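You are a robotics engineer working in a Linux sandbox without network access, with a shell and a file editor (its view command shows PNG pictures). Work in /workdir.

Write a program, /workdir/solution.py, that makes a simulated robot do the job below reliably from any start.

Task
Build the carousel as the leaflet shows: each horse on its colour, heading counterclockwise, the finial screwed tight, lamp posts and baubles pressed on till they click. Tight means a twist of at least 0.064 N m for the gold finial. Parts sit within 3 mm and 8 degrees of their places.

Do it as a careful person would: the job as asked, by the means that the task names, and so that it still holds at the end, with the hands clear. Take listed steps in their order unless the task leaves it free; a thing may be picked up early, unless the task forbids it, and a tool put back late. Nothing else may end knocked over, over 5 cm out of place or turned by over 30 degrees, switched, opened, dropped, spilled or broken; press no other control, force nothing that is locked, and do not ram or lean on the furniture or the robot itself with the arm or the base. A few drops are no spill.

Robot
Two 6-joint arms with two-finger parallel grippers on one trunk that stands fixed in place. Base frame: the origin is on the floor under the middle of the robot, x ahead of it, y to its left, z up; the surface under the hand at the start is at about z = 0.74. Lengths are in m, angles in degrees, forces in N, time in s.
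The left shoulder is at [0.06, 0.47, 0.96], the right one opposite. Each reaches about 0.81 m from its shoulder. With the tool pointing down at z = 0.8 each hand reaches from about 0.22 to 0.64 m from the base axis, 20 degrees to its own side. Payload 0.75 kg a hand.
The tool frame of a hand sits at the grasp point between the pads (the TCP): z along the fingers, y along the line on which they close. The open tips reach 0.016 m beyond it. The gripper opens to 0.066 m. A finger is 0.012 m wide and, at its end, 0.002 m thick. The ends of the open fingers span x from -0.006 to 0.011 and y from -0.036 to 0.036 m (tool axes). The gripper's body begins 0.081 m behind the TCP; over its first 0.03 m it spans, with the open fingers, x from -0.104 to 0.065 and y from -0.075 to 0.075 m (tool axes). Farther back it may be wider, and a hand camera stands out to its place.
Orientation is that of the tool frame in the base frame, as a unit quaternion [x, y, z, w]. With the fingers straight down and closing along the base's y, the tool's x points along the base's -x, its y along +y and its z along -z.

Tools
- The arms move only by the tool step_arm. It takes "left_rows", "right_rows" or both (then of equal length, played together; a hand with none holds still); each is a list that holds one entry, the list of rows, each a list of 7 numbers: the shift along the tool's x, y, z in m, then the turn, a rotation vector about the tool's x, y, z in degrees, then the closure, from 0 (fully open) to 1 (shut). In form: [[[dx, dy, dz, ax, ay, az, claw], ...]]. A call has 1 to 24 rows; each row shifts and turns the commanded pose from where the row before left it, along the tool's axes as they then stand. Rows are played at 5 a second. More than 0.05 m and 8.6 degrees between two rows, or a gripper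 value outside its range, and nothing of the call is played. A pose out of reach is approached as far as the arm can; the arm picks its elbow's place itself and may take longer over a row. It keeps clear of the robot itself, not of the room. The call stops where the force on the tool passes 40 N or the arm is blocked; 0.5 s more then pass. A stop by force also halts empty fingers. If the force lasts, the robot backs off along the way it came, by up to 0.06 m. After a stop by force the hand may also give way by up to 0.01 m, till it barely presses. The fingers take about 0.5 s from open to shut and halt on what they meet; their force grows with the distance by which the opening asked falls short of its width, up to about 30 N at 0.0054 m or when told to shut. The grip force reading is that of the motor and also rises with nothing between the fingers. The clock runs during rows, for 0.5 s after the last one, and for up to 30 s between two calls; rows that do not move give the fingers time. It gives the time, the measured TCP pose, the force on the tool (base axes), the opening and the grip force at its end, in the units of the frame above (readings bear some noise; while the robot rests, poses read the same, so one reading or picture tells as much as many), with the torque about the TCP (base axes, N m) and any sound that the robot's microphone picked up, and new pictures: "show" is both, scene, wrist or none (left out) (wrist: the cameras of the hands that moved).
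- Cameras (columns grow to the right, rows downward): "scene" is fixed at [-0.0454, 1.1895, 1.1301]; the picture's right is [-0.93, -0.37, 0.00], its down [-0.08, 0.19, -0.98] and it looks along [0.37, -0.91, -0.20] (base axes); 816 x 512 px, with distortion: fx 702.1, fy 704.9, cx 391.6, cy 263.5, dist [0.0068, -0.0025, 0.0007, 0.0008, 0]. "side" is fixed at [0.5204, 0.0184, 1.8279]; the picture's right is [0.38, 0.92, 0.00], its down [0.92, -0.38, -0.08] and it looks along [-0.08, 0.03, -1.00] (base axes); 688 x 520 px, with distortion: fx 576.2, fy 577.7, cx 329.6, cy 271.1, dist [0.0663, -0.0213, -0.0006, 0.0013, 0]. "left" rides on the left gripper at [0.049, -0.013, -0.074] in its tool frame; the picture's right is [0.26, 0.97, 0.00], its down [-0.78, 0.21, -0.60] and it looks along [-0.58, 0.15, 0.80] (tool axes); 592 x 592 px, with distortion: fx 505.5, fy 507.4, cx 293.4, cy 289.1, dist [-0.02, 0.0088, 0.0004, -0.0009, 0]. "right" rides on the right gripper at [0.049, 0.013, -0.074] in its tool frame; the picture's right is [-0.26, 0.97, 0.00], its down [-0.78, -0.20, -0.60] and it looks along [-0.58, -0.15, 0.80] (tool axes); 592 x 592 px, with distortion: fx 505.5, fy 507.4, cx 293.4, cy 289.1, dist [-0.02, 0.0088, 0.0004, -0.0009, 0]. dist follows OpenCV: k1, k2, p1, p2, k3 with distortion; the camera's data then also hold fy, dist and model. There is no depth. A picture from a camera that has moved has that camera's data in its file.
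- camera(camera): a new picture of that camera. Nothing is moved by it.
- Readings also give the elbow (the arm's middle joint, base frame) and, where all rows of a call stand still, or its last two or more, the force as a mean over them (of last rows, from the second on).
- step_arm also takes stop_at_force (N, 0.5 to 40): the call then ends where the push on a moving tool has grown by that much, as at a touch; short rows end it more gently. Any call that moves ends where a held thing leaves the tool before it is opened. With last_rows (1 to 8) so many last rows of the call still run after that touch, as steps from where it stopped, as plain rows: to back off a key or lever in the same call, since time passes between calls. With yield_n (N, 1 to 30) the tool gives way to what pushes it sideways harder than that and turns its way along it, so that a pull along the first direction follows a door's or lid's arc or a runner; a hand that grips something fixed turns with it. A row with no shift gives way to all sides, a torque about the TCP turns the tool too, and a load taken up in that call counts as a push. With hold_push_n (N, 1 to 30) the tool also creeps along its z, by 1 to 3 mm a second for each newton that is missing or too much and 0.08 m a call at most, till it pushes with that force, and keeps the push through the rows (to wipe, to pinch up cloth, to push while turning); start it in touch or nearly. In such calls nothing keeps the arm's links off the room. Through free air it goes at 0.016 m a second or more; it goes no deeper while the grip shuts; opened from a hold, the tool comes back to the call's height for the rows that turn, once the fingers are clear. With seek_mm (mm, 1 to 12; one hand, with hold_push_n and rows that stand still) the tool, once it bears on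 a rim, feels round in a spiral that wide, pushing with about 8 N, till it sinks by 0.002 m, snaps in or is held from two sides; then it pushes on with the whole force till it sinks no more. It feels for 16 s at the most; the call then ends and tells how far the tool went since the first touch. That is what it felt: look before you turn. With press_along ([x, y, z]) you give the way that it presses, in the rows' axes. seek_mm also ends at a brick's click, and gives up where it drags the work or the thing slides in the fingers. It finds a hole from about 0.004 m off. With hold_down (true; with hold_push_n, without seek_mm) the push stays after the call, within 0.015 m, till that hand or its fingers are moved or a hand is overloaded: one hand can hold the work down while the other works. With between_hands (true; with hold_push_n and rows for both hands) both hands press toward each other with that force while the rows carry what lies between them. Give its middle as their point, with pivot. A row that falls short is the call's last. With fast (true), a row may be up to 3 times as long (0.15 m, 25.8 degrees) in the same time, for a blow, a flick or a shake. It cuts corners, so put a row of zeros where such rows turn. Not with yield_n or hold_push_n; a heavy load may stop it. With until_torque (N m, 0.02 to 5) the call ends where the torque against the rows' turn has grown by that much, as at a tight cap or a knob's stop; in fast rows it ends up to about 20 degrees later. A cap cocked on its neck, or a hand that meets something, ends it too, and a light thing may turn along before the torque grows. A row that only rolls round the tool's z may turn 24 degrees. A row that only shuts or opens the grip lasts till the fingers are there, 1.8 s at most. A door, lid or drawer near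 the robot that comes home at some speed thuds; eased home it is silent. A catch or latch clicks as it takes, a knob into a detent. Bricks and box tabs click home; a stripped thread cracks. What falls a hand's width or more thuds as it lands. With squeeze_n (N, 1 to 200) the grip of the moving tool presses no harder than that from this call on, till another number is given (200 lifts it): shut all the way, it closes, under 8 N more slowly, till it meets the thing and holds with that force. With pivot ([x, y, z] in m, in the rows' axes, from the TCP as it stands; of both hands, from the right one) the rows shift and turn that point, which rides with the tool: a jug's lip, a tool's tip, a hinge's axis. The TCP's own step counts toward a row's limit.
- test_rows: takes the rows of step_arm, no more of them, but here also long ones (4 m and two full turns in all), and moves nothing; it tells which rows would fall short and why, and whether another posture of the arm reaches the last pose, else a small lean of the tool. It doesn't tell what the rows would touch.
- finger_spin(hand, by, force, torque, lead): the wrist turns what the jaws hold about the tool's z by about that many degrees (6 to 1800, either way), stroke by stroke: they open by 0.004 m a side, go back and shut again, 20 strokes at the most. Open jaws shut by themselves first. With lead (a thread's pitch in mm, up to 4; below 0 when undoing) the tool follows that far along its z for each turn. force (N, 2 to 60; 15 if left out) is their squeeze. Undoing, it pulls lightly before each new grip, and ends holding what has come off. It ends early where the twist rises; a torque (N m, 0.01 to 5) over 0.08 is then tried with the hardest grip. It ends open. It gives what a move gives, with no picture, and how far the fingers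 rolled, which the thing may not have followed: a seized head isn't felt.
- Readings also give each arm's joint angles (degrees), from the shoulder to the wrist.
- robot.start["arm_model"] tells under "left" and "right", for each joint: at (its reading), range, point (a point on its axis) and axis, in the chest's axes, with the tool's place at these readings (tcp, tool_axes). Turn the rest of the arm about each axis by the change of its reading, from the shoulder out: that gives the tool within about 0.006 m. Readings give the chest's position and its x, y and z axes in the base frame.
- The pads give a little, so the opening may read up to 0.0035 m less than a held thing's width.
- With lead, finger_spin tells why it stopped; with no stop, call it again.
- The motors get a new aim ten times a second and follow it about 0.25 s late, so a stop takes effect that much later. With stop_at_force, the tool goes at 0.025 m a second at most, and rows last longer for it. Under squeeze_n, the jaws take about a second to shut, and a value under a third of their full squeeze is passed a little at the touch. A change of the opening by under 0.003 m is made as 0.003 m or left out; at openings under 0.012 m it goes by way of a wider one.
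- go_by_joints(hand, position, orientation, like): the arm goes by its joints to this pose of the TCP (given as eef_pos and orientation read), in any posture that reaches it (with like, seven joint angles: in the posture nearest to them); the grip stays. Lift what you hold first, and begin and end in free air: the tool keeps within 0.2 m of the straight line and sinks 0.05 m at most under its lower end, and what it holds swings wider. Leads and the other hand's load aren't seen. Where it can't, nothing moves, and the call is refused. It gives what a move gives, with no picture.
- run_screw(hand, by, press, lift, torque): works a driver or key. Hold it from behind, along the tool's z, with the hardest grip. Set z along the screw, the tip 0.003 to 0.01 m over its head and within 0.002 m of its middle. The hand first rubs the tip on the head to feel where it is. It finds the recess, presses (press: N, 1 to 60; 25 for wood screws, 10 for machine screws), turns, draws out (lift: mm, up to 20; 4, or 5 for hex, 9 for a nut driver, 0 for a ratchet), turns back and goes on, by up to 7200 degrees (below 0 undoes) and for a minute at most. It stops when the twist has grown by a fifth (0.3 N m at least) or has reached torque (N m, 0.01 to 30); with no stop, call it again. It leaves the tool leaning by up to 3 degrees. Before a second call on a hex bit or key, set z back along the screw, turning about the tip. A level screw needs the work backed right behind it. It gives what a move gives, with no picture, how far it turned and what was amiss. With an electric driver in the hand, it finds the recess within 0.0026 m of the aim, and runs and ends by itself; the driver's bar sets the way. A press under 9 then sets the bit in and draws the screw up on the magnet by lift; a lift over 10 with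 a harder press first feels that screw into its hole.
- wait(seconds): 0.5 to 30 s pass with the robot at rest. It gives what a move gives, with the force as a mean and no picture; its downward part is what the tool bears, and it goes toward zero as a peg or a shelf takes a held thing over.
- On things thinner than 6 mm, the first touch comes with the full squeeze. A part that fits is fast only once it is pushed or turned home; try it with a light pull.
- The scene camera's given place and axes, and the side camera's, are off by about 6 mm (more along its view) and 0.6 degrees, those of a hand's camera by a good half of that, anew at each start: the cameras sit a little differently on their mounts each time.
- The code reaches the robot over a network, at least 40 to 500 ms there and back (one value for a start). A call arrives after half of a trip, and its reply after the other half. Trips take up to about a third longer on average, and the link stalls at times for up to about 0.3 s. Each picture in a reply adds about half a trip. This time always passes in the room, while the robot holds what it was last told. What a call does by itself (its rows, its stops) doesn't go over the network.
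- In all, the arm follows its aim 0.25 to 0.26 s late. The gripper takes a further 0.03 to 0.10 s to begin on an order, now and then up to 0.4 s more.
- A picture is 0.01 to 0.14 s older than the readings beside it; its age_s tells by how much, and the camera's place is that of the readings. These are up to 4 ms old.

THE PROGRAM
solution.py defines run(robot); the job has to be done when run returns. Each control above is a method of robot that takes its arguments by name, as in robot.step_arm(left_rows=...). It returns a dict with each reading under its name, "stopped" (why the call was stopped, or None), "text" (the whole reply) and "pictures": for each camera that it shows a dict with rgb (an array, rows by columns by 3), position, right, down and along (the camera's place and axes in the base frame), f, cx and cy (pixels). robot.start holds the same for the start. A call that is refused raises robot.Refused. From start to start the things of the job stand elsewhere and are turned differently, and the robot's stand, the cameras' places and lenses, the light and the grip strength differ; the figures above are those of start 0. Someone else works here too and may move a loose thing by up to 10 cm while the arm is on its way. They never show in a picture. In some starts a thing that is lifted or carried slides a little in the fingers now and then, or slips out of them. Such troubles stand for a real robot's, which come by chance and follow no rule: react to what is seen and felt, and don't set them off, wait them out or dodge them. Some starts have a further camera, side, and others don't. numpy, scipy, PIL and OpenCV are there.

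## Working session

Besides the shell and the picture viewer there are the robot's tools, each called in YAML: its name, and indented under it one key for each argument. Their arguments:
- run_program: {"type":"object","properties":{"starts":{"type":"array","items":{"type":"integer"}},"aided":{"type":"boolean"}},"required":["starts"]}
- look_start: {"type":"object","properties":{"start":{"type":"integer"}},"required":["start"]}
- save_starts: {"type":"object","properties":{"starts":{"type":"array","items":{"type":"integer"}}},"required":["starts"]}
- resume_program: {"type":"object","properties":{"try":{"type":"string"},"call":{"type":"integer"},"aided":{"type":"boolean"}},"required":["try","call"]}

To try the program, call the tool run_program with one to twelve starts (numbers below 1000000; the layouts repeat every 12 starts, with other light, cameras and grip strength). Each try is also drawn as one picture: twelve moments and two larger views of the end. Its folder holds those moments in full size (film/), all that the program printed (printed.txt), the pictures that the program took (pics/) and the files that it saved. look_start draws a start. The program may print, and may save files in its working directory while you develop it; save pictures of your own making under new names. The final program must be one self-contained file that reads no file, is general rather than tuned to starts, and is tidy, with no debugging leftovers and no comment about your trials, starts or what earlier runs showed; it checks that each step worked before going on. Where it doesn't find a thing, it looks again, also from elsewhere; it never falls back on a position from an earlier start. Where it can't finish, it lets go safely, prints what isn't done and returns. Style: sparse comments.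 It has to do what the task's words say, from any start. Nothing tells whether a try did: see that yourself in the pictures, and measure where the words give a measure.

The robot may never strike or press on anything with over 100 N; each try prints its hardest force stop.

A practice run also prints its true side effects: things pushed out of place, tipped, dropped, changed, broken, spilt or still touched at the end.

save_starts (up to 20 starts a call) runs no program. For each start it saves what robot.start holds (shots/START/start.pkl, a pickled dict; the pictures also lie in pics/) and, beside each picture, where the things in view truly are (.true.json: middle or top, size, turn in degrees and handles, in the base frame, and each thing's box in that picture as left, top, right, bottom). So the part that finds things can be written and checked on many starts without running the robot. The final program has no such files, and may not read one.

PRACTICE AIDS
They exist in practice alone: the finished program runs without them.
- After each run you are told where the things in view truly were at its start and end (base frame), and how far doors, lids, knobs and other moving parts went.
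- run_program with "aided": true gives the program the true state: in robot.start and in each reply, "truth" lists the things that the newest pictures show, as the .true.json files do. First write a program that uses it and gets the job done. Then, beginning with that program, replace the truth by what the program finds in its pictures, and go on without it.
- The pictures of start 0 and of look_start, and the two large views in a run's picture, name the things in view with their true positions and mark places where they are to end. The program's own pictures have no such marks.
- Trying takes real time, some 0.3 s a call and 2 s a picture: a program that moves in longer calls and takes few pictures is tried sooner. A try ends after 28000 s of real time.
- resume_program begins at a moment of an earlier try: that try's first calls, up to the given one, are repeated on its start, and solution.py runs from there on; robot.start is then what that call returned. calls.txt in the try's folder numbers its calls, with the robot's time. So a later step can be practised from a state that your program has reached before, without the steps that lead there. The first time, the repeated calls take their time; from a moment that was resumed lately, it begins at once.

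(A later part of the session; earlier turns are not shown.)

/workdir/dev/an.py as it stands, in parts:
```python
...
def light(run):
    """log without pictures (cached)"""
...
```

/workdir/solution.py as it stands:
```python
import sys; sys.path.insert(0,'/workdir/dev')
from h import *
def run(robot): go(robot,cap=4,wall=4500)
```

```bash
cd /workdir; cat src/90_builder.py; cat dev/h.py; cat build.py
```

```text
# ---------------------------------------------------------------- the leaflet

QUARTERS = turn(Z, np.arange(4) * 90 * DEG)
# The kind of part, the kind that carries it and its pose on that. The canopy is set a little ahead,
# as screwing the finial down takes up the play of the columns.
STEPS = [*((POST, None, QUARTERS[k] @ shift(47 * MM, 47 * MM)) for k in (0, 3, 1, 2)),
         *((HORSES[k], None, QUARTERS[k] @ shift(48 * MM, 0, -10 * MM) @ QUARTERS[1]) for k in (0, 1, 3, 2)),
         (LOWER, None, shift(z=-10 * MM)),
         (UPPER, LOWER, shift(z=40 * MM)),
         (CANOPY, UPPER, shift(z=50 * MM) @ turn(Z, 2.5 * DEG)),
         (FINIAL, CANOPY, shift(z=46 * MM + THREAD)),
         *((BAUBLE, CANOPY, QUARTERS[k] @ shift(54 * MM, 0, 21.7 * MM)) for k in (0, 1, 3, 2))]
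AWKWARD = 7


def built_before(kind):
    """The (shape, pose) pairs of all that will stand when the last part of this kind is fetched."""
    last = max(index for index, step in enumerate(STEPS) if step[0] is kind)
    things, poses = [DECK_IN_PLACE], {None: np.eye(4)}
    for fitted, carrier, offset in STEPS[:last]:
        poses[fitted] = poses[carrier] @ offset
        things.append((fitted.shape, poses[fitted]))
    return things


class Builder(Fitter):
    """Works through the leaflet's steps."""

    def __init__(self, robot):
        super().__init__(robot)
        self.done = self.clicks_before = 0

    def grip_cost(self, part, terrain=None):
        return best_grip(part, self.arms, terrain or self.terrain(part))[0]

    def move_aside(self, part):
        _, arm, tool, opening = best_grip(part, self.arms, self.terrain(part))
        if self.grasp(arm, part, tool, opening):
            self.set_aside(arm)

    def rake(self, part):
        """Pushes a part that no hand gets at into the open, with the foot of a horse."""
        horses = [horse for horse in self.those(LOOSE, *HORSES) if horse is not part and self.grip_cost(horse) < AWKWARD]
        if not horses:
            raise Trouble(f"no hand gets at the {part.kind.name}")
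        base = self.nearer(part.middle).base[:2, 3]
        horse, arm = min(horses, key=lambda h: abs(norm(h.middle[:2] - base) - 0.45) - h.pose[2, 2]), None
        for _ in range(12):
            terrain = self.terrain(part, horse)
            starts, shifts, costs = pushes(part, horse.shape, self.arms, terrain)
            if not len(starts):
                raise Trouble(f"the {part.kind.name} cannot be pushed")
            fresh, arm = arm is None, arm or self.fetch(horse, starts[np.argsort(costs)[:8]])
            cost, index, start = best_pose(arm, starts, terrain, 0, costs)
            if not np.isfinite(cost):
                raise Trouble(f"the {part.kind.name} cannot be pushed with this grip")
            self.hover(arm, start @ inv(arm.hold))
            if fresh:
                self.line_up(arm, Seat(raised(start, 8 * MM)))
                self.park(self.other(arm))
            arm.poise(raised(start, 6 * MM) @ inv(arm.hold), arm.hold[:3, 3], 1.5 * MM, 3)
            arm.land(start @ inv(arm.hold))
            arm.glide(shift(*shifts[index]) @ start @ inv(arm.hold), pace=4 * MM)
            arm.lift(HOVER)
            part.pose, part.state = shift(*shifts[index]) @ part.pose, MISSING
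            self.find()
            if part.state != LOOSE or self.grip_cost(part) < AWKWARD - 2:
                break
        self.set_aside(arm)

    def open_up(self, part):
        """Makes a part easier to get at, by moving a neighbour that is in the way or else by raking it out."""
        neighbours = [p for p in self.those(LOOSE) if p is not part and self.grip_cost(p) < AWKWARD]
        cost, _, tool, opening = best_grip(part, self.arms, self.terrain(part, *neighbours))
        if cost < AWKWARD:
            blockers = [p for p in neighbours
                        if not Terrain(self.scenery - 1, [(p.shape, p.pose)]).clears(tool[None], opening, 3 * MM)]
        else:
            blockers = [p for p in neighbours if norm(p.middle - part.middle) < 0.1]
        if blockers:
            self.move_aside(min(blockers, key=lambda p: norm(p.middle - part.middle)))
        else:
            self.rake(part)

    def make_way(self):
        """Moves the parts away that no hand would get at once the carousel is growing."""
        for _ in range(16):
            shut_in = [part for part in self.those(LOOSE)
                       if self.grip_cost(part, Terrain(self.scenery, built_before(part.kind))) > AWKWARD]
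            if not shut_in:
                return
            cost, part = min(((self.grip_cost(part), part) for part in shut_in), key=lambda option: option[0])
            if cost < AWKWARD:
                self.move_aside(part)
            else:
                self.open_up(part)

    def choose(self, kind):
        """The loose part of this kind that is easiest to take."""
        for _ in range(4):
            parts = self.those(LOOSE, kind)
            if not parts:
                raise Trouble(f"no {kind.name} is to be found")
            cost, part = min(((self.grip_cost(part), part) for part in parts), key=lambda option: option[0])
            if np.isfinite(cost):
                return part
            self.open_up(part)
        raise Trouble(f"no hand gets at the {kind.name}")

    def set_in(self, kind, seat):
        """Fetches a part and leaves it in its seat."""
        part = self.choose(kind)
        if kind in (LOWER, UPPER):
            self.examine(part)
        arm = self.fetch(part, seat.pose[None])
        self.clicks_before = self.clicks()
        goal = self.enter(arm, seat)
        if kind in (POST, BAUBLE):
            arm.glide(goal @ inv(arm.hold), pace=4 * MM)
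            self.press(arm, arm.hold[:3, 3], goal[2, 3] - 5 * MM, self.clicks_before)
        else:
            self.sink(arm, goal)
        self.let_go(arm, facing(kind, goal, seat.pose), FITTED)
        return part

    def step(self, kind, carrier, offset):
        """Does one step of the leaflet, or what is left of it, and checks it."""
        seat = Seat(offset, carrier and self.those(FITTED, carrier)[0])
        there = [part for part in self.those(FITTED, kind) if norm((part.pose - seat.pose)[:3, 3]) < 0.02]
        part = there[0] if there else self.set_in(kind, seat)
        if kind in (POST, BAUBLE) and self.clicks() > self.clicks_before:
            return
        miss = self.inspect(part, seat)
        if kind is FINIAL:
            miss[2] = max(miss[2], 0)
        if norm(miss[:3]) > 2.6 * MM or norm(miss[3:5]) > 4.5 * DEG or abs(miss[5]) > 6.5 * DEG:
            part.state = LOOSE
            raise Trouble(f"the {kind.name} does not sit well")
        if kind is FINIAL:
            self.screw(part, seat)
        elif kind in (POST, BAUBLE):
            self.thumb(part)
            if self.clicks() == self.clicks_before:
                raise Trouble(f"the {kind.name} does not click")
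            part.pose = seat.pose

    def recover(self):
        """Lifts the hands out of the work, empties them and looks for what is missing."""
        for arm in self.arms:
            if np.abs(arm.q - PARKED).max() > 6 * DEG:
                arm.lift(HOVER / 2 + (arm.part.kind.mouth if arm.part else 0))
        for arm in self.arms:
            if arm.part:
                self.set_aside(arm)

    def persist(self, job, *arguments, tries=6):
        for attempt in range(1, tries + 1):
            try:
                if attempt > 1:
                    self.recover()
                    self.find()
                return job(*arguments)
            except Trouble as trouble:
                print(f"Trouble: {trouble}.")
                if attempt == tries:
                    raise

    def build(self):
        self.survey()
        self.persist(self.make_way)
        for step in STEPS[self.done:]:
            self.persist(self.step, *step)
            self.done += 1

    def withdraw(self):
        if any(arm.part for arm in self.arms):
            self.recover()
        for arm in sorted(self.arms, key=lambda arm: -norm(arm.tool()[:2, 3])):
            self.park(arm)


def run(robot):
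    builder = Builder(robot)
    for job in (builder.build, builder.withdraw):
        try:
            job()
        except (Trouble, robot.Refused) as trouble:
            print(f"Giving up: {trouble}.")
    undone = [kind.name for kind, _, _ in STEPS[builder.done:]]
    print("Not done: " + ", ".join(undone) + "." if undone else "The carousel is built.")
"""full dev runs with traces (out.txt: every call; ev.txt: events) and checkpoints ck_<time>.pkl"""
from x import *
import lib, traceback, resource, io
SHARED={f'k{i}':k for i,k in enumerate(SEARCH_ORDER)}; SHARED.update({f's{i}':k.shape for i,k in enumerate(SEARCH_ORDER)})
class Stop(BaseException): pass
class P(pickle.Pickler):
    def persistent_id(s,o):
        if isinstance(o,Log): return 'robot'
        if isinstance(o,(Kind,Shape)): return next((n for n,v in SHARED.items() if v is o),None)
        if isinstance(o,dict) and 'time_s' in o: return 'reply'
def save_ck(b,tag):
    t=now(b)
    with open('ck_%06.1f.pkl'%t,'wb') as f: P(f).dump((b,RANDOM.bit_generator.state))
    return t
def load_ck(path,robot):
    class U(pickle.Unpickler):
        def persistent_load(s,n): return robot if n=='robot' else robot.start if n=='reply' else SHARED[n]
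    b,st_=U(open(path,'rb')).load(); RANDOM.bit_generator.state=st_; return b
def now(b): return max(a.reply['time_s'] for a in b.arms)
def mm(p): return '(%s)'%','.join('%.1f'%v for v in np.ravel(p)/MM)
def short(k): return k.name.replace('lamp ','').replace(' column','').replace(' horse','H')
TRUE={}
NAME={k:n for n,k in KINDS.items()}
def tru(b,part,pose=None):
    """error of the believed pose against the latest truth"""
    pose=part.pose if pose is None else pose
    if pose is None or b.O is None: return ''
    c=apply(pose,[mid(NAME[part.kind])])[0]; T=[t for t in TRUE.get('last',[]) if t['name']==NAME[part.kind]]
    if not T: return ' [no truth]'
    t=min(T,key=lambda t:norm(np.array(t['centre'])-b.O-c)); e=np.array(t['centre'])-b.O-c
    return ' [true-%s tilt%d yaw%d vs tilt%d yaw%d]'%(mm(e),t['tilt'],t['yaw'],np.arccos(np.clip(pose[2,2],-1,1))/DEG,np.arctan2(pose[1,0],pose[0,0])/DEG)
def instrument(b,cap,wall,until):
    EV=open('ev.txt','w',buffering=1); t0=time.time(); C=type(b); depth=[0]; b_troubles=[0]
    def ev(s): line='%4d t%.0f %s%s'%(b.robot.n,now(b),' '*depth[0],s); EV.write(line+'\n'); print('#',s)
    lib.ev=ev
    hook(b); note=Arm.note
    def n3(arm,reply):
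        note(arm,reply)
        if reply.get('truth') and reply.get('pictures'): TRUE['last']=reply['truth']
        if reply.get('heard'): ev('HEARD %s'%reply['heard'])
        if reply['stopped']: ev('STOPPED %s %s'%(callers(),reply['stopped']))
        if time.time()-t0>wall: raise Stop('wall time')
    Arm.note=n3
    def wrap_(name,before=None,after=None,cls=C):
        f=getattr(cls,name)
        def g(s,*a,**k):
            if before: ev(name+' '+before(s,*a,**k)); depth[0]+=1
            try: r=f(s,*a,**k)
            finally: depth[0]-=bool(before)
            if after: ev(name+' -> '+after(r,s,*a,**k))
            return r
        setattr(cls,name,g)
    def stepping(s,kind,*a):
        if until is not None and s.done>=until: raise Stop('until')
        return '%d %s ck=%.1f cpu%.0f wall%.0f mem%d'%(s.done,short(kind),save_ck(s,'step'),time.process_time(),time.time()-t0,resource.getrusage(0).ru_maxrss/1024)
    def listing(s): return ' '.join('%s%s'%(short(p.kind),'?' if p.state==MISSING else '(%d,%d,t%d)'%(*p.middle[:2]/MM,np.arccos(np.clip(p.pose[2,2],-1,1))/DEG)) for p in s.parts if p.state in(LOOSE,MISSING))
    wrap_('step',stepping); wrap_('make_way',lambda s:'ck=%.1f'%save_ck(s,''))
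    wrap_('map_bench',None,lambda r,s,v:'%d views cpu%.0f %s'%(len(v),time.process_time(),listing(s)))
    wrap_('find',lambda s:' '.join(short(p.kind) for p in s.those(MISSING)),None)
    wrap_('seek',None,lambda r,s,*a:'missing '+' '.join(short(p.kind) for p in s.those(MISSING)))
    wrap_('grasp',lambda s,arm,p,t,o:'%s %s %s %s op%.0f'%(short(p.kind),mm(p.middle),arm.side[0],desc(t),o/MM))
    wrap_('sight',None,lambda r,s,p,v:mm(p.middle)+tru(s,p))
    wrap_('feel_hold',None,lambda r,s,arm:'op%.1f'%(arm.opening/MM)+tru(s,arm.part,arm.held()))
    wrap_('line_up',None,lambda r,s,arm,seat:desc(arm.tool())+tru(s,arm.part,arm.held()))
    wrap_('peck',None,lambda r,s,arm,g,**k:'%s %s'%(r,mm((arm.held()-g)[:3,3])))
    wrap_('press',None,lambda r,s,arm,p,f,c:'clicks+%d z-floor %.1f F%s'%(s.clicks()-c,(apply(arm.tool(),[p])[0,2]-f)/MM,np.round(arm.wrench[:3])))
    wrap_('sink',None,lambda r,s,arm,g:mm((arm.held()-g)[:3,3]))
    wrap_('inspect',None,lambda r,s,p,seat:'%s %s'%(mm(r[:3]),np.round(r[3:]/DEG,1))+tru(s,p))
    wrap_('twist_once',None,lambda r,s,arm,st_,sq:'%s z%.1f n%d sq%d op%.1f M%s'%(r,s.those(FITTED,FINIAL)[0].pose[2,3]/MM,len(st_),sq,arm.opening/MM,np.round(arm.wrench[3:],2)))
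    wrap_('put_down',lambda s,arm,pose,*a:'%s tilt%d %s'%(mm(pose[:3,3]),np.arccos(np.clip(pose[2,2],-1,1))/DEG,a))
    for n in('rake','open_up','move_aside','thumb','examine'): wrap_(n,lambda s,p:short(p.kind)+mm(p.middle))
    wrap_('set_aside',lambda s,arm:arm.side); wrap_('recover',lambda s:''); wrap_('withdraw',lambda s:'')
    wrap_('calibrate',None,lambda r,s,arm,*a:'%s n%d err%s'%(arm.side,len(r),np.round(arm.errors[:6]/DEG,1)))
    init=Trouble.__init__
    def ti(s,*a):
        init(s,*a); names=[f.name for f in traceback.extract_stack() if '/src/' in f.filename]
        ev('TROUBLE %s @ %s'%(a[0],' '.join(names[-6:])))
    Trouble.__init__=ti
    rec=C.recover
    def rec2(s):
        b_troubles[0]+=1
        if b_troubles[0]>cap: raise Stop('too many troubles')
        return rec(s)
    C.recover=rec2
    return ev
def origin(robot):
    import os
    return np.array([.525,Y0.get(int(os.getcwd().split('start')[-1])%12,0),.79])
def go(robot,cap=8,wall=7000,until=None,ck=None,job=None):
    out=sys.stdout; sys.stdout=open('out.txt','w',buffering=1); log=Log(robot)
    if ck:
        b=load_ck('/workdir/runs/'+ck,log); b.survey=lambda:None
    else: b=Builder(log); b.O=origin(robot)
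    ev=instrument(b,cap,wall,until); res='ok'
    try:
        if job: job(b)
        elif ck:
            del b.survey
            if not b.done: b.persist(b.make_way)
            for step in STEPS[b.done:]: b.persist(b.step,*step); b.done+=1
        else: b.build()
        if not job: b.withdraw()
    except (Stop,Trouble) as e: res='END %s'%e
    except Exception: res='EXC '+traceback.format_exc()[-700:]
    ev(res+' cpu%.0f'%time.process_time()); print('done',b.done,'t%.0f'%now(b),res[-200:],file=out)
import glob
open('/workdir/solution.py','w').write('\n'.join(open(f).read() for f in sorted(glob.glob('/workdir/src/[0-9]*.py'))))
```

```bash
cd /workdir; cat dev/pic.py dev/an.py dev/ev.sh dev/sh.sh; ls runs; df -h . | tail -1; W=150 sh dev/ev.sh 024_start2 600 760
```

```text
"""pic.py [-s size] run:call ... -> v/m.png of the wrist pictures of those (Log) calls; suffix o = overlay jpg"""
import sys,cv2,numpy as np,os,pickle
a=sys.argv[1:]; size=400; cols=4
while a[0] in('-s','-c'):
    if a[0]=='-s': size=int(a[1])
    else: cols=int(a[1])
    a=a[2:]
def calls(run,want):
    out={}
    with open(f'/workdir/runs/{run}/log.pkl','rb') as f:
        for n in range(max(want)+1):
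            l=pickle.load(f)
            if n in want: out[n]=l
    return out
ims=[]
for spec in a:
    run,ns=spec.split(':'); ns=ns.split(','); L=calls(run,[int(n.rstrip('o')) for n in ns])
    for n in ns:
        if n[-1]=='o': I=cv2.imread(f'/workdir/runs/{run}/o%04d.jpg'%int(n[:-1])); I=[I[:,k:k+360] for k in range(0,I.shape[1],360)]
        else: I=[p['rgb'][::-1,::-1,::-1] for p in L[int(n)][2]['pictures'].values()]
        for im in I:
            im=cv2.resize(np.ascontiguousarray(im),(size,size),interpolation=cv2.INTER_AREA); cv2.putText(im,run[-7:]+':'+n,(3,14),0,.45,(255,0,0),1); ims.append(im)
cols=min(cols,len(ims))
while len(ims)%cols: ims.append(ims[0]*0)
if os.path.exists('/workdir/v/m.png'): os.remove('/workdir/v/m.png')
cv2.imwrite('/workdir/v/m.png',np.vstack([np.hstack(ims[i:i+cols]) for i in range(0,len(ims),cols)]))
from h import *
import glob,re
class L0(Log):
    def __init__(s): s.start={}
def light(run):
    """log without pictures (cached)"""
    f=f'/workdir/runs/{run}/light.pkl'
    import os
    if not os.path.exists(f):
        out=[]
        with open(f'/workdir/runs/{run}/log.pkl','rb') as g:
            while True:
                try: l=pickle.load(g)
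                except Exception: break
                if l[2]: l[2]['pictures']={k:None for k in l[2].get('pictures') or {}}
                out.append(l)
        pickle.dump(out,open(f,'wb'))
    return pickle.load(open(f,'rb'))
def builder(run,t=0):
    f=[f for f in sorted(glob.glob(f'/workdir/runs/{run}/ck_*')) ]; g=[x for x in f if float(x.split('ck_')[1][:-4])<=t+.5] or f[:1]
    return load_ck(g[-1],L0())
def calls(run,want):
    out={}
    with open(f'/workdir/runs/{run}/log.pkl','rb') as f:
        for n in range(max(want)+1):
            l=pickle.load(f)
            if n in want: out[n]=l
    return out
def views(run,ns,b=None):
    C=calls(run,ns); b=b or builder(run,C[ns[0]][2]['time_s']); V=[]
    for n in ns:
        r=C[n][2]
        for a in b.arms: a.note(r)
        a=[a for a in b.arms if a.side in r['pictures']][0]; a.rest=lambda **k:None; v=a.look(); v.truth=[dict(t,c=np.array(t['centre'])-b.O) for t in r.get('truth') or []]; V.append(v)
    return b,V
def show(ims,cols=4):
    import os
    cols=min(cols,len(ims))
    while len(ims)%cols: ims.append(ims[0]*0)
    if os.path.exists('/workdir/v/m.png'): os.remove('/workdir/v/m.png')
    cv2.imwrite('/workdir/v/m.png',np.vstack([np.hstack(ims[i:i+cols]) for i in range(0,len(ims),cols)]))
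#!/bin/bash
# usage: ev.sh run [from] [to] [grep -v]
awk -v a=${2:-0} -v b=${3:-99999} '$1>=a && $1<=b' /workdir/runs/$1/ev.txt | sed 's/\[ */[/g; s/^ *//; s/  */ /g' | grep -v "zzzz${4:+\|$4}" | cut -c1-${W:-170}
#!/bin/bash
# usage: sh.sh run [from] [to] [extra grep -v]
sed 's/np.float64//g; s/\[ */[/g; s/  */ /g' /workdir/runs/$1/out.txt | awk -v a=${2:-0} -v b=${3:-99999} '{ if ($1+0>0) n=$1+0; if (n>=a && n<=b) print }' | grep -v "/look \|/park \|/watch ${4:+\|$4}" | cut -c1-160
003_start0
004_start0
004_start1
004_start4
005_start0
005_start1
005_start4
006_start4
007_start0
007_start1
007_start4
008_start0
008_start1
008_start4
009_start1
009_start4
010_start0
010_start1
010_start10
010_start11
010_start2
010_start3
010_start4
010_start5
010_start6
010_start7
010_start8
010_start9
011_start0
011_start4
012_start4
013_start0
013_start2
013_start4
013_start5
014_start4
014_start5
015_start0
015_start4
015_start6
015_start7
016_start0
016_start11
016_start4
017_start0
018_start0
019_start4
020_start4
020_start5
021_start4
021_start5
022_start0
023_start0
024_start0
024_start1
024_start11
024_start2
024_start4
024_start5
024_start7
024_start8
/dev/vda        252G  5.4G   76G   7% /
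605 t957 grasp lower (-186.0,-21.5,-34.9) l az 37 lean 15 roll 0 camover op45
609 t965 TROUBLE the lower column is not where it was @ persist step set_in fetch grasp sight
609 t965 recover 
610 t966 find lower
616 t973 seek -> missing 
616 t973 step 8 lower ck=973.4 cpu136 wall2040 mem313
616 t973 examine lower(-127.7,-48.0,-33.5)
621 t981 sight -> (-127.9,-48.2,-32.8) [true-(-9.1,4.2,-0.2) tilt90 yaw-116 vs tilt90 yaw-115]
621 t981 grasp lower (-127.9,-48.2,-32.8) l az -27 lean 50 roll -1 camunder op45
625 t990 sight -> (-127.6,-48.1,-33.5) [true-(-9.4,4.2,0.5) tilt90 yaw-116 vs tilt89 yaw-115]
631 t999 feel_hold -> op32.5 [true-(-9.0,4.6,0.1) tilt90 yaw-115 vs tilt91 yaw-113]
631 t999 put_down (-186.0,-21.5,-60.0) tilt0 ()
642 t1013 grasp lower (-186.0,-21.5,-34.9) l az 7 lean 15 roll 0 camover op45
645 t1017 sight -> (-184.1,-22.7,-35.8) [true-(-0.9,0.7,10.8) tilt180 yaw180 vs tilt0 yaw90]
651 t1026 feel_hold -> op32.5 [true-(0.9,0.6,10.4) tilt179 yaw-179 vs tilt1 yaw90]
661 t1042 line_up -> az -84 lean 17 roll 0 camover [true-(0.2,0.8,9.9) tilt179 yaw90 vs tilt1 yaw-19]
662 t1048 TROUBLE the lower column cannot be brought to its place in this grip @ build persist step set_in enter approach
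662 t1048 recover 
664 t1050 set_aside left
664 t1050 put_down (-175.5,-14.0,-60.0) tilt0 ()
674 t1069 find 
674 t1069 step 8 lower ck=1068.9 cpu151 wall2231 mem313
674 t1069 examine lower(-175.5,-14.0,-34.9)
679 t1076 sight -> (-175.0,-14.0,-35.2) [true-(0.0,0.0,10.3) tilt180 yaw-160 vs tilt0 yaw90]
679 t1076 grasp lower (-175.0,-14.0,-35.2) l az 124 lean 14 roll 0 camover op45
682 t1082 sight -> (-174.9,-13.6,-35.9) [true-(-0.1,-0.4,11.0) tilt180 yaw-160 vs tilt0 yaw108]
689 t1093 feel_hold -> op32.4 [true-(0.6,0.0,10.1) tilt179 yaw-160 vs tilt1 yaw107]
698 t1108 line_up -> az 9 lean 14 roll 1 camover [true-(-0.5,0.7,9.9) tilt178 yaw92 vs tilt1 yaw-4]
703 t1122 peck -> True (-1.3,2.4,4.8)
706 t1125 sink -> (-2.2,1.8,-0.8)
715 t1138 inspect -> (-3.9,4.0,-0.2) [0.2 0.3 17.8] [true-(-0.1,-0.0,10.2) tilt180 yaw96 vs tilt0 yaw17]
715 t1138 TROUBLE the lower column does not sit well @ build persist step
715 t1138 END too many troubles cpu163
```

```bash
cd /workdir; python3 dev/pic.py -s 400 -c 3 024_start2:618,621,625,645,677,679 2>&1 | tail -3
```

```text
(no output)
```

View /workdir/v/m.png

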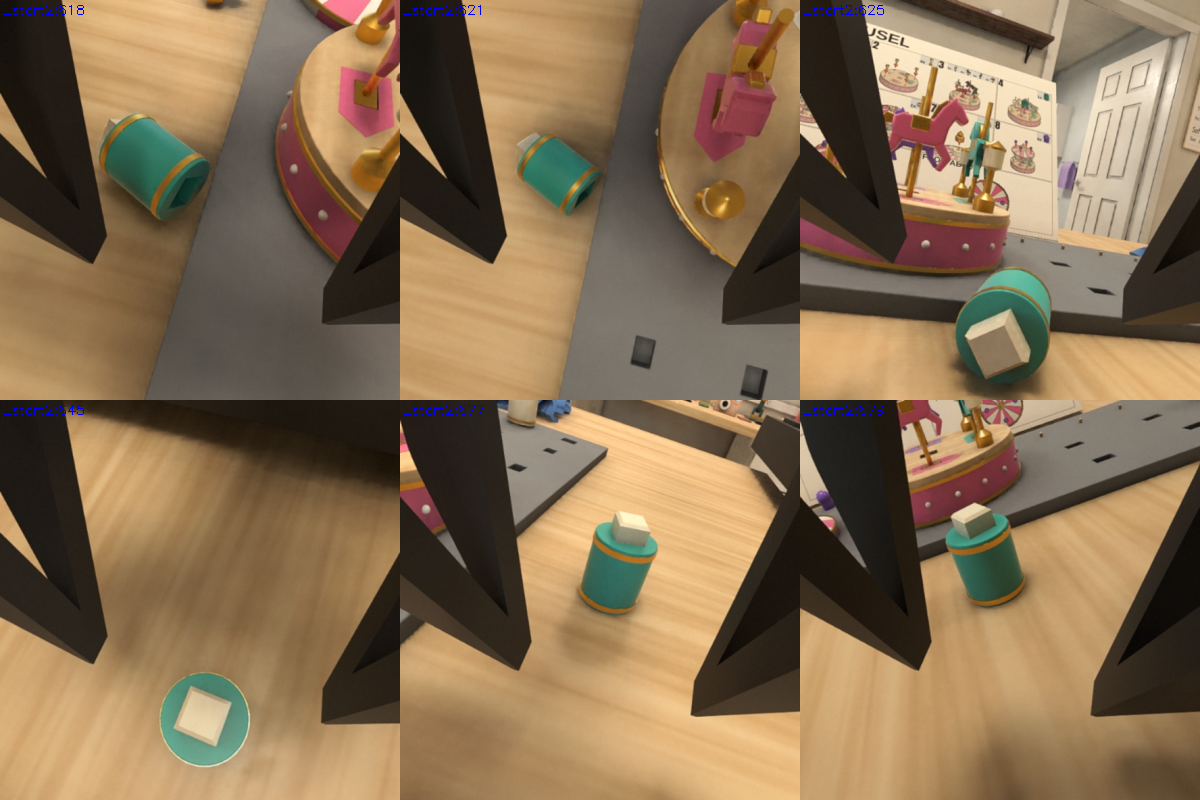

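```bash
cd /workdir; for s in 0 1 11 5 8; do echo == $s; grep -E "rake|open_up|move_aside|map_bench|find |step " runs/024_start$s/ev.txt | sed 's/\[ */[/g; s/^ *//; s/  */ /g' | cut -c1-110 | head -24; done; cat dev/dry.py
```

```text
== 0
76 t136 map_bench -> 36 views cpu58 canopy(-134,213,t6) purpleH(5,-140,t0) pinkH(-150,-122,t0) tealH(-137,-50,
110 t213 map_bench -> 52 views cpu71 canopy(-134,213,t6) purpleH(5,-140,t0) pinkH(-150,-122,t0) tealH(-137,-50
110 t213 open_up bauble(140.5,13.3,-41.5)
110 t213 rake bauble(140.5,13.3,-41.5)
135 t274 find bauble
150 t306 move_aside bauble(149.1,47.4,-43.1)
167 t338 open_up bauble(104.3,-26.5,-29.7)
167 t338 rake bauble(104.3,-26.5,-29.7)
199 t404 find bauble
214 t435 move_aside bauble(116.3,3.5,-29.7)
232 t467 open_up post(128.4,-167.9,-37.3)
232 t467 move_aside post(53.1,-193.2,-31.3)
251 t504 open_up post(128.4,-167.9,-37.3)
251 t504 rake post(128.4,-167.9,-37.3)
279 t558 find post
294 t587 step 0 post ck=587.3 cpu131 wall1143 mem314
328 t644 step 1 post ck=643.6 cpu133 wall1260 mem314
364 t702 step 2 post ck=701.9 cpu135 wall1387 mem314
399 t756 step 3 post ck=756.2 cpu137 wall1488 mem314
410 t776 TROUBLE the lamp post does not sit well in the hand @ step set_in fetch grasp feel_hold refit_hold
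421 t794 find post
427 t803 find 
427 t803 step 3 post ck=802.8 cpu140 wall1569 mem314
455 t849 step 4 purpleH ck=848.8 cpu142 wall1681 mem314
== 1
76 t138 map_bench -> 36 views cpu59 canopy(-98,191,t0) purpleH(5,-140,t0) pinkH(-205,-135,t0) tealH(-174,-7,t0
110 t217 map_bench -> 52 views cpu79 canopy(-98,191,t0) purpleH(5,-140,t0) pinkH(-205,-135,t0) tealH(-174,-7,t
110 t217 open_up bauble(113.4,18.7,-30.1)
110 t217 rake bauble(113.4,18.7,-30.1)
119 t256 TROUBLE the teal horse does not sit well in the hand @ open_up rake fetch grasp feel_hold refit_hold
127 t270 find whiteH
161 t319 open_up bauble(113.4,18.7,-30.1)
161 t319 rake bauble(113.4,18.7,-30.1)
185 t381 find bauble
200 t416 find bauble
214 t446 step 0 post ck=445.7 cpu124 wall917 mem311
== 11
77 t138 map_bench -> 36 views cpu57 canopy(-14,179,t0) purpleH(-161,-268,t0) pinkH(-59,-224,t1) tealH(-123,-11
77 t138 move_aside bauble(115.5,-40.1,-30.1)
94 t199 open_up bauble(114.1,36.8,-30.8)
94 t199 rake bauble(114.1,36.8,-30.8)
116 t250 find bauble
129 t276 find bauble
142 t305 find bauble
157 t339 find bauble
170 t364 find bauble
184 t390 find bauble
197 t416 find bauble
212 t445 find bauble
225 t470 find bauble
240 t499 find bauble
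247 t510 TROUBLE the bauble cannot be pushed with this grip @ build persist make_way open_up rake
255 t526 find 
255 t526 open_up bauble(170.9,53.9,-42.3)
255 t526 rake bauble(170.9,53.9,-42.3)
255 t526 TROUBLE no hand can bring the teal horse to its place @ build persist make_way open_up rake fetch
256 t531 find 
256 t531 open_up bauble(170.9,53.9,-42.3)
256 t531 rake bauble(170.9,53.9,-42.3)
256 t531 TROUBLE no hand can bring the teal horse to its place @ build persist make_way open_up rake fetch
257 t537 find 
== 5
77 t128 map_bench -> 36 views cpu58 canopy(-102,226,t0) purpleH(-122,-76,t0) pinkH(-59,-225,t0) tealH(-171,0,t
111 t202 map_bench -> 52 views cpu75 canopy(-102,226,t0) purpleH(-122,-76,t0) pinkH(-59,-225,t0) tealH(-171,0,
111 t202 open_up bauble(105.8,13.4,-30.2)
111 t202 rake bauble(105.8,13.4,-30.2)
120 t237 TROUBLE the teal horse does not sit well in the hand @ open_up rake fetch grasp feel_hold refit_hold
132 t253 find 
132 t253 open_up bauble(105.8,13.4,-30.2)
132 t253 rake bauble(105.8,13.4,-30.2)
135 t266 TROUBLE the teal horse is not where it was @ make_way open_up rake fetch grasp sight
136 t267 find tealH
143 t279 open_up tealH(-225.6,89.6,-43.9)
143 t279 rake tealH(-225.6,89.6,-43.9)
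168 t338 find tealH
182 t369 find tealH
196 t398 find tealH
209 t427 find tealH
223 t456 find tealH
230 t467 TROUBLE the teal horse cannot be pushed with this grip @ build persist make_way open_up rake
239 t484 find 
239 t484 open_up tealH(-239.9,187.5,-43.7)
239 t484 rake tealH(-239.9,187.5,-43.7)
264 t535 find tealH
279 t565 find tealH
292 t593 find tealH
== 8
78 t137 map_bench -> 36 views cpu59 canopy(-14,179,t0) purpleH(-236,-127,t0) pinkH(-188,-226,t0) tealH(-183,-6
78 t137 open_up bauble(136.7,74.9,-42.6)
78 t137 rake bauble(136.7,74.9,-42.6)
89 t186 find tealH
96 t198 open_up bauble(136.7,74.9,-42.6)
96 t198 rake bauble(136.7,74.9,-42.6)
107 t228 find tealH
114 t240 open_up bauble(136.7,74.9,-42.6)
114 t240 rake bauble(136.7,74.9,-42.6)
125 t270 find tealH
132 t282 open_up bauble(136.7,74.9,-42.6)
132 t282 rake bauble(136.7,74.9,-42.6)
143 t312 find tealH
150 t324 open_up bauble(136.7,74.9,-42.6)
150 t324 rake bauble(136.7,74.9,-42.6)
"""dry run of the planning on a kinematic mock, no vision"""
from x import *
from mock import Mock
import traceback
class M(Mock):
    def step_arm(s,show=None,**k):
        r=Mock.step_arm(s,None,**k); s.t=getattr(s,'t',0)+.8
        for h in ('left','right'):
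            if h+'_rows' in k: s.t+=.2*len(k[h+'_rows'][0])
            if s.o[h]<1e-4: r[h+'_opening']=s.width
        return r
    def go_by_joints(s,**k):
        s.t=getattr(s,'t',0)+2.2; r=Mock.go_by_joints(s,**k)
        for h in ('left','right'):
            if s.o[h]<1e-4: r[h+'_opening']=s.width
        return r
class V:
    screens=[]
    def cover(s,*a): pass
Arm.look=lambda arm:(arm.rest(),V())[1]
class Dry(Builder):
    def persist(s,job,*a): return Builder.persist(s,job,*a,tries=3)
    n=0; log=''
    def say(s,t): s.log+=t+' '
    def sight(s,p,v): pass
    def feel_hold(s,a): pass
    def witness(s,w): return w.look()
    def register(s,v,seat): return v
    def measure(s,p,pose,v,spread=None):
        if p.kind is FINIAL and spread==(1.5,1.5,2,2,2,2): return raised(pose,-3*MM),.8
        return pose,.8
    def twist_once(s,arm,stroke,sq):
        Builder.twist_once(s,arm,stroke,sq); s.k=getattr(s,'k',0)+1
        if s.k==1: s.say('stroke%d'%((len(stroke)-1)*7.5))
        return s.k>2
    def survey(s): pass
    def find(s):
        for p in s.those(MISSING):
            spot=np.r_[p.middle[:2],ground(p.middle)]; s.look_at(s.nearer(spot),spot,.27); p.state=LOOSE
            if p.pose[2,2]<.95: p.pose=dropped(p.shape,(shift(*p.middle)@turn(Z,np.arctan2(p.pose[1,2],p.pose[0,2]))@turn(Y,p.kind.rests[1])@shift(*-p.shape.middle))[None])[0]
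            s.say('->(%d,%d)'%tuple(p.middle[:2]/MM))
    def clicks(s): return s.n
    def press(s,*a): s.n+=1
    def grasp(s,arm,part,tool,opening):
        s.robot.width=.023 if part.kind is FINIAL else part.kind.width-MM
        s.say('%s:%s%d'%(''.join(w[:2] for w in part.kind.name.split()),arm.side[0],np.arccos(-tool[2,2])/DEG)); return Builder.grasp(s,arm,part,tool,opening)
    def put_down(s,arm,pose,*a): s.say('?' if a else 'v' if pose[2,2]>.9 else '_'); Builder.put_down(s,arm,pose,*a)
    def rake(s,p): s.say('RAKE(%d,%d)'%tuple(p.middle[:2]/MM)); Builder.rake(s,p)
    def sink(s,arm,goal): s.say('=%d'%(np.arccos(-arm.tool()[2,2])/DEG)); Builder.sink(s,arm,goal)
    def recover(s): s.say('RECOVER'); Builder.recover(s)
import lib
_init=Trouble.__init__
def ti(s,*a):
    _init(s,*a); print('   at',' '.join(f.name for f in traceback.extract_stack()[4:-1]))
Trouble.__init__=ti
lib.refine=lambda kind,start,*a,**k:(start,.8)
if __name__=='__main__':
  for s in map(int,sys.argv[1:]):
    r=M(s); r.start=pickle.load(open(f'/workdir/dev/known{s}.pkl','rb'))['start']; b=fill(Dry(r),s); t0=time.process_time()
    try: b.build(); b.withdraw()
    except Trouble as e: print('FAIL',e); pickle.dump([(p.pose,p.state) for p in b.parts],open(f'fail{s}.pkl','wb'))
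    except Exception: traceback.print_exc()
    print(s,'done',b.done,'cpu %.0f sim %.0f calls %d'%(time.process_time()-t0,r.t,r.n),b.log,flush=True)
```

```bash
cd /workdir; cat > dev/t50.py <<'E'
from an import *
run=sys.argv[1]; a,b_=int(sys.argv[2]),int(sys.argv[3]); name=sys.argv[4]; L=light(run); O=np.array([.525,Y0.get(int(run.split('start')[1])%12,0),.79]); last=None
for n in range(a,min(b_,len(L))):
    r=L[n][2]
    if r and r.get('truth'):
        T=[(tuple(np.round((np.array(t['centre'])-O)/MM).astype(int)),t['tilt'],t['yaw']) for t in r['truth'] if name in t['name'] and t['centre'][0]-O[0]>.07 and abs(t['centre'][1]-O[1])<.2]
        s=' '.join('(%d,%d,%d)t%d y%d'%(*c,t,y) for c,t,y in sorted(T))
        if s!=last and s: print(n,s); last=s
E
cd dev; for x in "024_start11 77 260" "024_start0 110 300" "024_start1 110 220"; do echo $x; python3 t50.py $x bauble; done; python3 t50.py 024_start0 250 300 post; cd ..; bash dev/sh.sh 024_start11 105 135 | cut -c1-150
```

```text
024_start11 77 260
77 (114,37,-30)t83 y-92 (116,-40,-30)t83 y56
85 (114,37,-30)t83 y-92 (117,-41,-30)t83 y88
86 (114,37,-30)t83 y-92 (118,-40,21)t83 y91
87 (114,37,-30)t83 y-92 (117,-40,20)t83 y90
88 (114,37,-30)t83 y-92 (145,11,136)t87 y149
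89 (114,37,-30)t83 y-92
115 (170,8,-42)t84 y-5
128 (171,16,-42)t90 y-1
129 (171,15,-42)t84 y-7
141 (170,19,-41)t99 y-16
142 (169,16,-42)t84 y-32
156 (170,15,-42)t84 y-29
157 (170,15,-42)t84 y-28
183 (170,23,-42)t90 y-33
184 (169,22,-42)t84 y-39
211 (170,31,-42)t88 y-39
212 (169,32,-42)t84 y-43
224 (170,41,-42)t90 y-36
239 (171,54,-42)t88 y-28
024_start0 110 300
110 (104,-27,-30)t83 y-143 (141,13,-42)t83 y-91
134 (104,-27,-30)t83 y-143 (149,47,-42)t90 y-7
135 (104,-27,-30)t83 y-143 (148,47,-42)t86 y-22
158 (104,-27,-30)t83 y-143 (153,50,-41)t92 y-3
159 (104,-27,-30)t83 y-143 (153,50,-4)t92 y-2
160 (104,-27,-30)t83 y-143 (153,50,-2)t92 y-2
161 (104,-27,-30)t83 y-143
198 (117,3,-30)t90 y150
199 (117,3,-30)t86 y164
222 (117,8,-24)t104 y107
223 (116,9,17)t104 y106
225 (98,16,61)t104 y106
024_start1 110 220
110 (77,190,-30)t83 y-58 (113,19,-30)t83 y-20
184 (77,190,-30)t83 y-58 (112,-13,-30)t84 y-78
185 (77,190,-30)t83 y-58 (112,-15,-30)t84 y-78
199 (77,190,-30)t83 y-58 (113,-48,-30)t84 y-91
250 (80,99,-31)t90 y-74 (128,-168,-37)t111 y-5
278 (80,99,-31)t90 y-74 (129,-181,-37)t111 y-127
279 (80,99,-31)t90 y-74 (129,-182,-37)t112 y-130
105 t228 hover/n3 r op2.5 g31 F[-14. -7. 1.] part [110.1 56.3 1.4] tilt [-0.2 0.2]
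106 t229 line_up/n3 r op2.5 g31 F[-0. -1. 2.] part [111.3 57.6 -2.2] tilt [-0.4 -0.2]
107 t232 watch/n3 l op66.0 g0 F[-10. 8. 2.] tool [33.3 100.7 31.1]
108 t233 look/n3 l op66.0 g0 F[-11. 9. 3.] tool [33.8 100.4 31. ]
109 t234 watch/n3 l op66.0 g0 F[11. -10. -2.] tool [23.7 120.8 74.1]
110 t237 watch/n3 l op66.0 g0 F[-10. 5. 4.] tool [140. 171.1 62.5]
111 t238 look/n3 l op66.0 g0 F[-8. 3. 2.] tool [140.4 171.4 62.4]
 refine measure/best_fit pink horse q0.65 [111.2 56.8 -2.7] tilt [-0.3 -0.4] change [-0.1 -0.7 -0.6] [0.2 0.2 5.8] [(0.71), (0.8)]
# line_up -> az 54 lean 46 roll 0 camunder [true-(-0.8,0.1,-0.3) tilt0 yaw16 vs tilt0 yaw15]
112 t241 park/n3 l op66.0 g0 F[6. -2. 2.] tool [-188.4 572.2 260.2]
113 t244 land/n3 r op2.8 g31 F[-14. -9. 1.] part [111.1 55.9 -26.9] tilt [-0.1 0.2]
114 t246 land/n3 r op2.8 g31 F[-12. -6. 2.] part [109.3 56.1 -35.7] tilt [0.2 -0.1]
115 t249 rake/n3 r op2.8 g31 F[15. 7. -4.] part [117.4 20. -35.7] tilt [-0.1 -0.2]
116 t250 lift/n3 r op2.8 g31 F[0. 0. -5.] part [115.4 19.8 -3. ] tilt [0. -0.4]
# find bauble
117 t252 park/n3 r op2.8 g31 F[6. 1. 3.] part [-249.6 -373.6 194.8] tilt [40.3 2.2]
118 t255 look_at/n3 l op66.0 g0 F[-11. 6. 1.] tool [99.2 102.3 160.4]
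119 t256 look/n3 l op66.0 g0 F[-8. 4. 1.] tool [99.8 102.1 161.4]
120 t258 look_at/n3 l op66.0 g0 F[-5. 5. -1.] tool [-3.4 11.2 155. ]
121 t259 look/n3 l op66.0 g0 F[-5. 5. 0.] tool [-3.3 11.3 154.9]
122 t261 look_at/n3 l op66.0 g0 F[15. -9. -4.] tool [22.5 117.2 122. ]
123 t262 look/n3 l op66.0 g0 F[14. -8. -3.] tool [22.3 117. 122.2]
# seek -> missing 
124 t266 park/n3 l op66.0 g0 F[5. 0. 2.] tool [-188.6 572.3 259.9]
125 t269 hover/n3 r op2.8 g31 F[-12. -9. 1.] part [148.5 -0.5 -11.1] tilt [0. 0.]
126 t271 land/n3 r op2.8 g31 F[-12. -10. 2.] part [150. -2.4 -40.1] tilt [-0.1 0.1]
127 t274 land/n3 r op2.8 g32 F[-13. -10. 3.] part [151.3 -3. -44.3] tilt [0.1 -0.3]
128 t275 rake/n3 r op2.8 g31 F[-15. -11. 2.] part [155.5 11.3 -45.3] tilt [0.2 -0.3]
129 t276 lift/n3 r op2.8 g31 F[-0. -1. -4.] part [154.7 11.8 -11.4] tilt [0.6 -0.1]
# find bauble
130 t279 park/n3 r op2.8 g31 F[6. 1. 2.] part [-249.6 -372.8 194.3] tilt [40.3 1.7]
131 t282 look_at/n3 l op66.0 g0 F[-10. 7. 2.] tool [92.2 90. 149.3]
132 t282 look/n3 l op66.0 g0 F[-11. 8. 2.] tool [92.7 90.1 149.6]
133 t287 look_at/n3 l op66.0 g0 F[-1. 1. 2.] tool [71.3 40.5 150.6]
134 t288 look/n3 l op66.0 g0 F[-3. 4. 1.] tool [71.4 40.9 150.4]
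135 t290 look_at/n3 l op66.0 g0 F[11. -13. -3.] tool [60.1 121.6 116. ]
```

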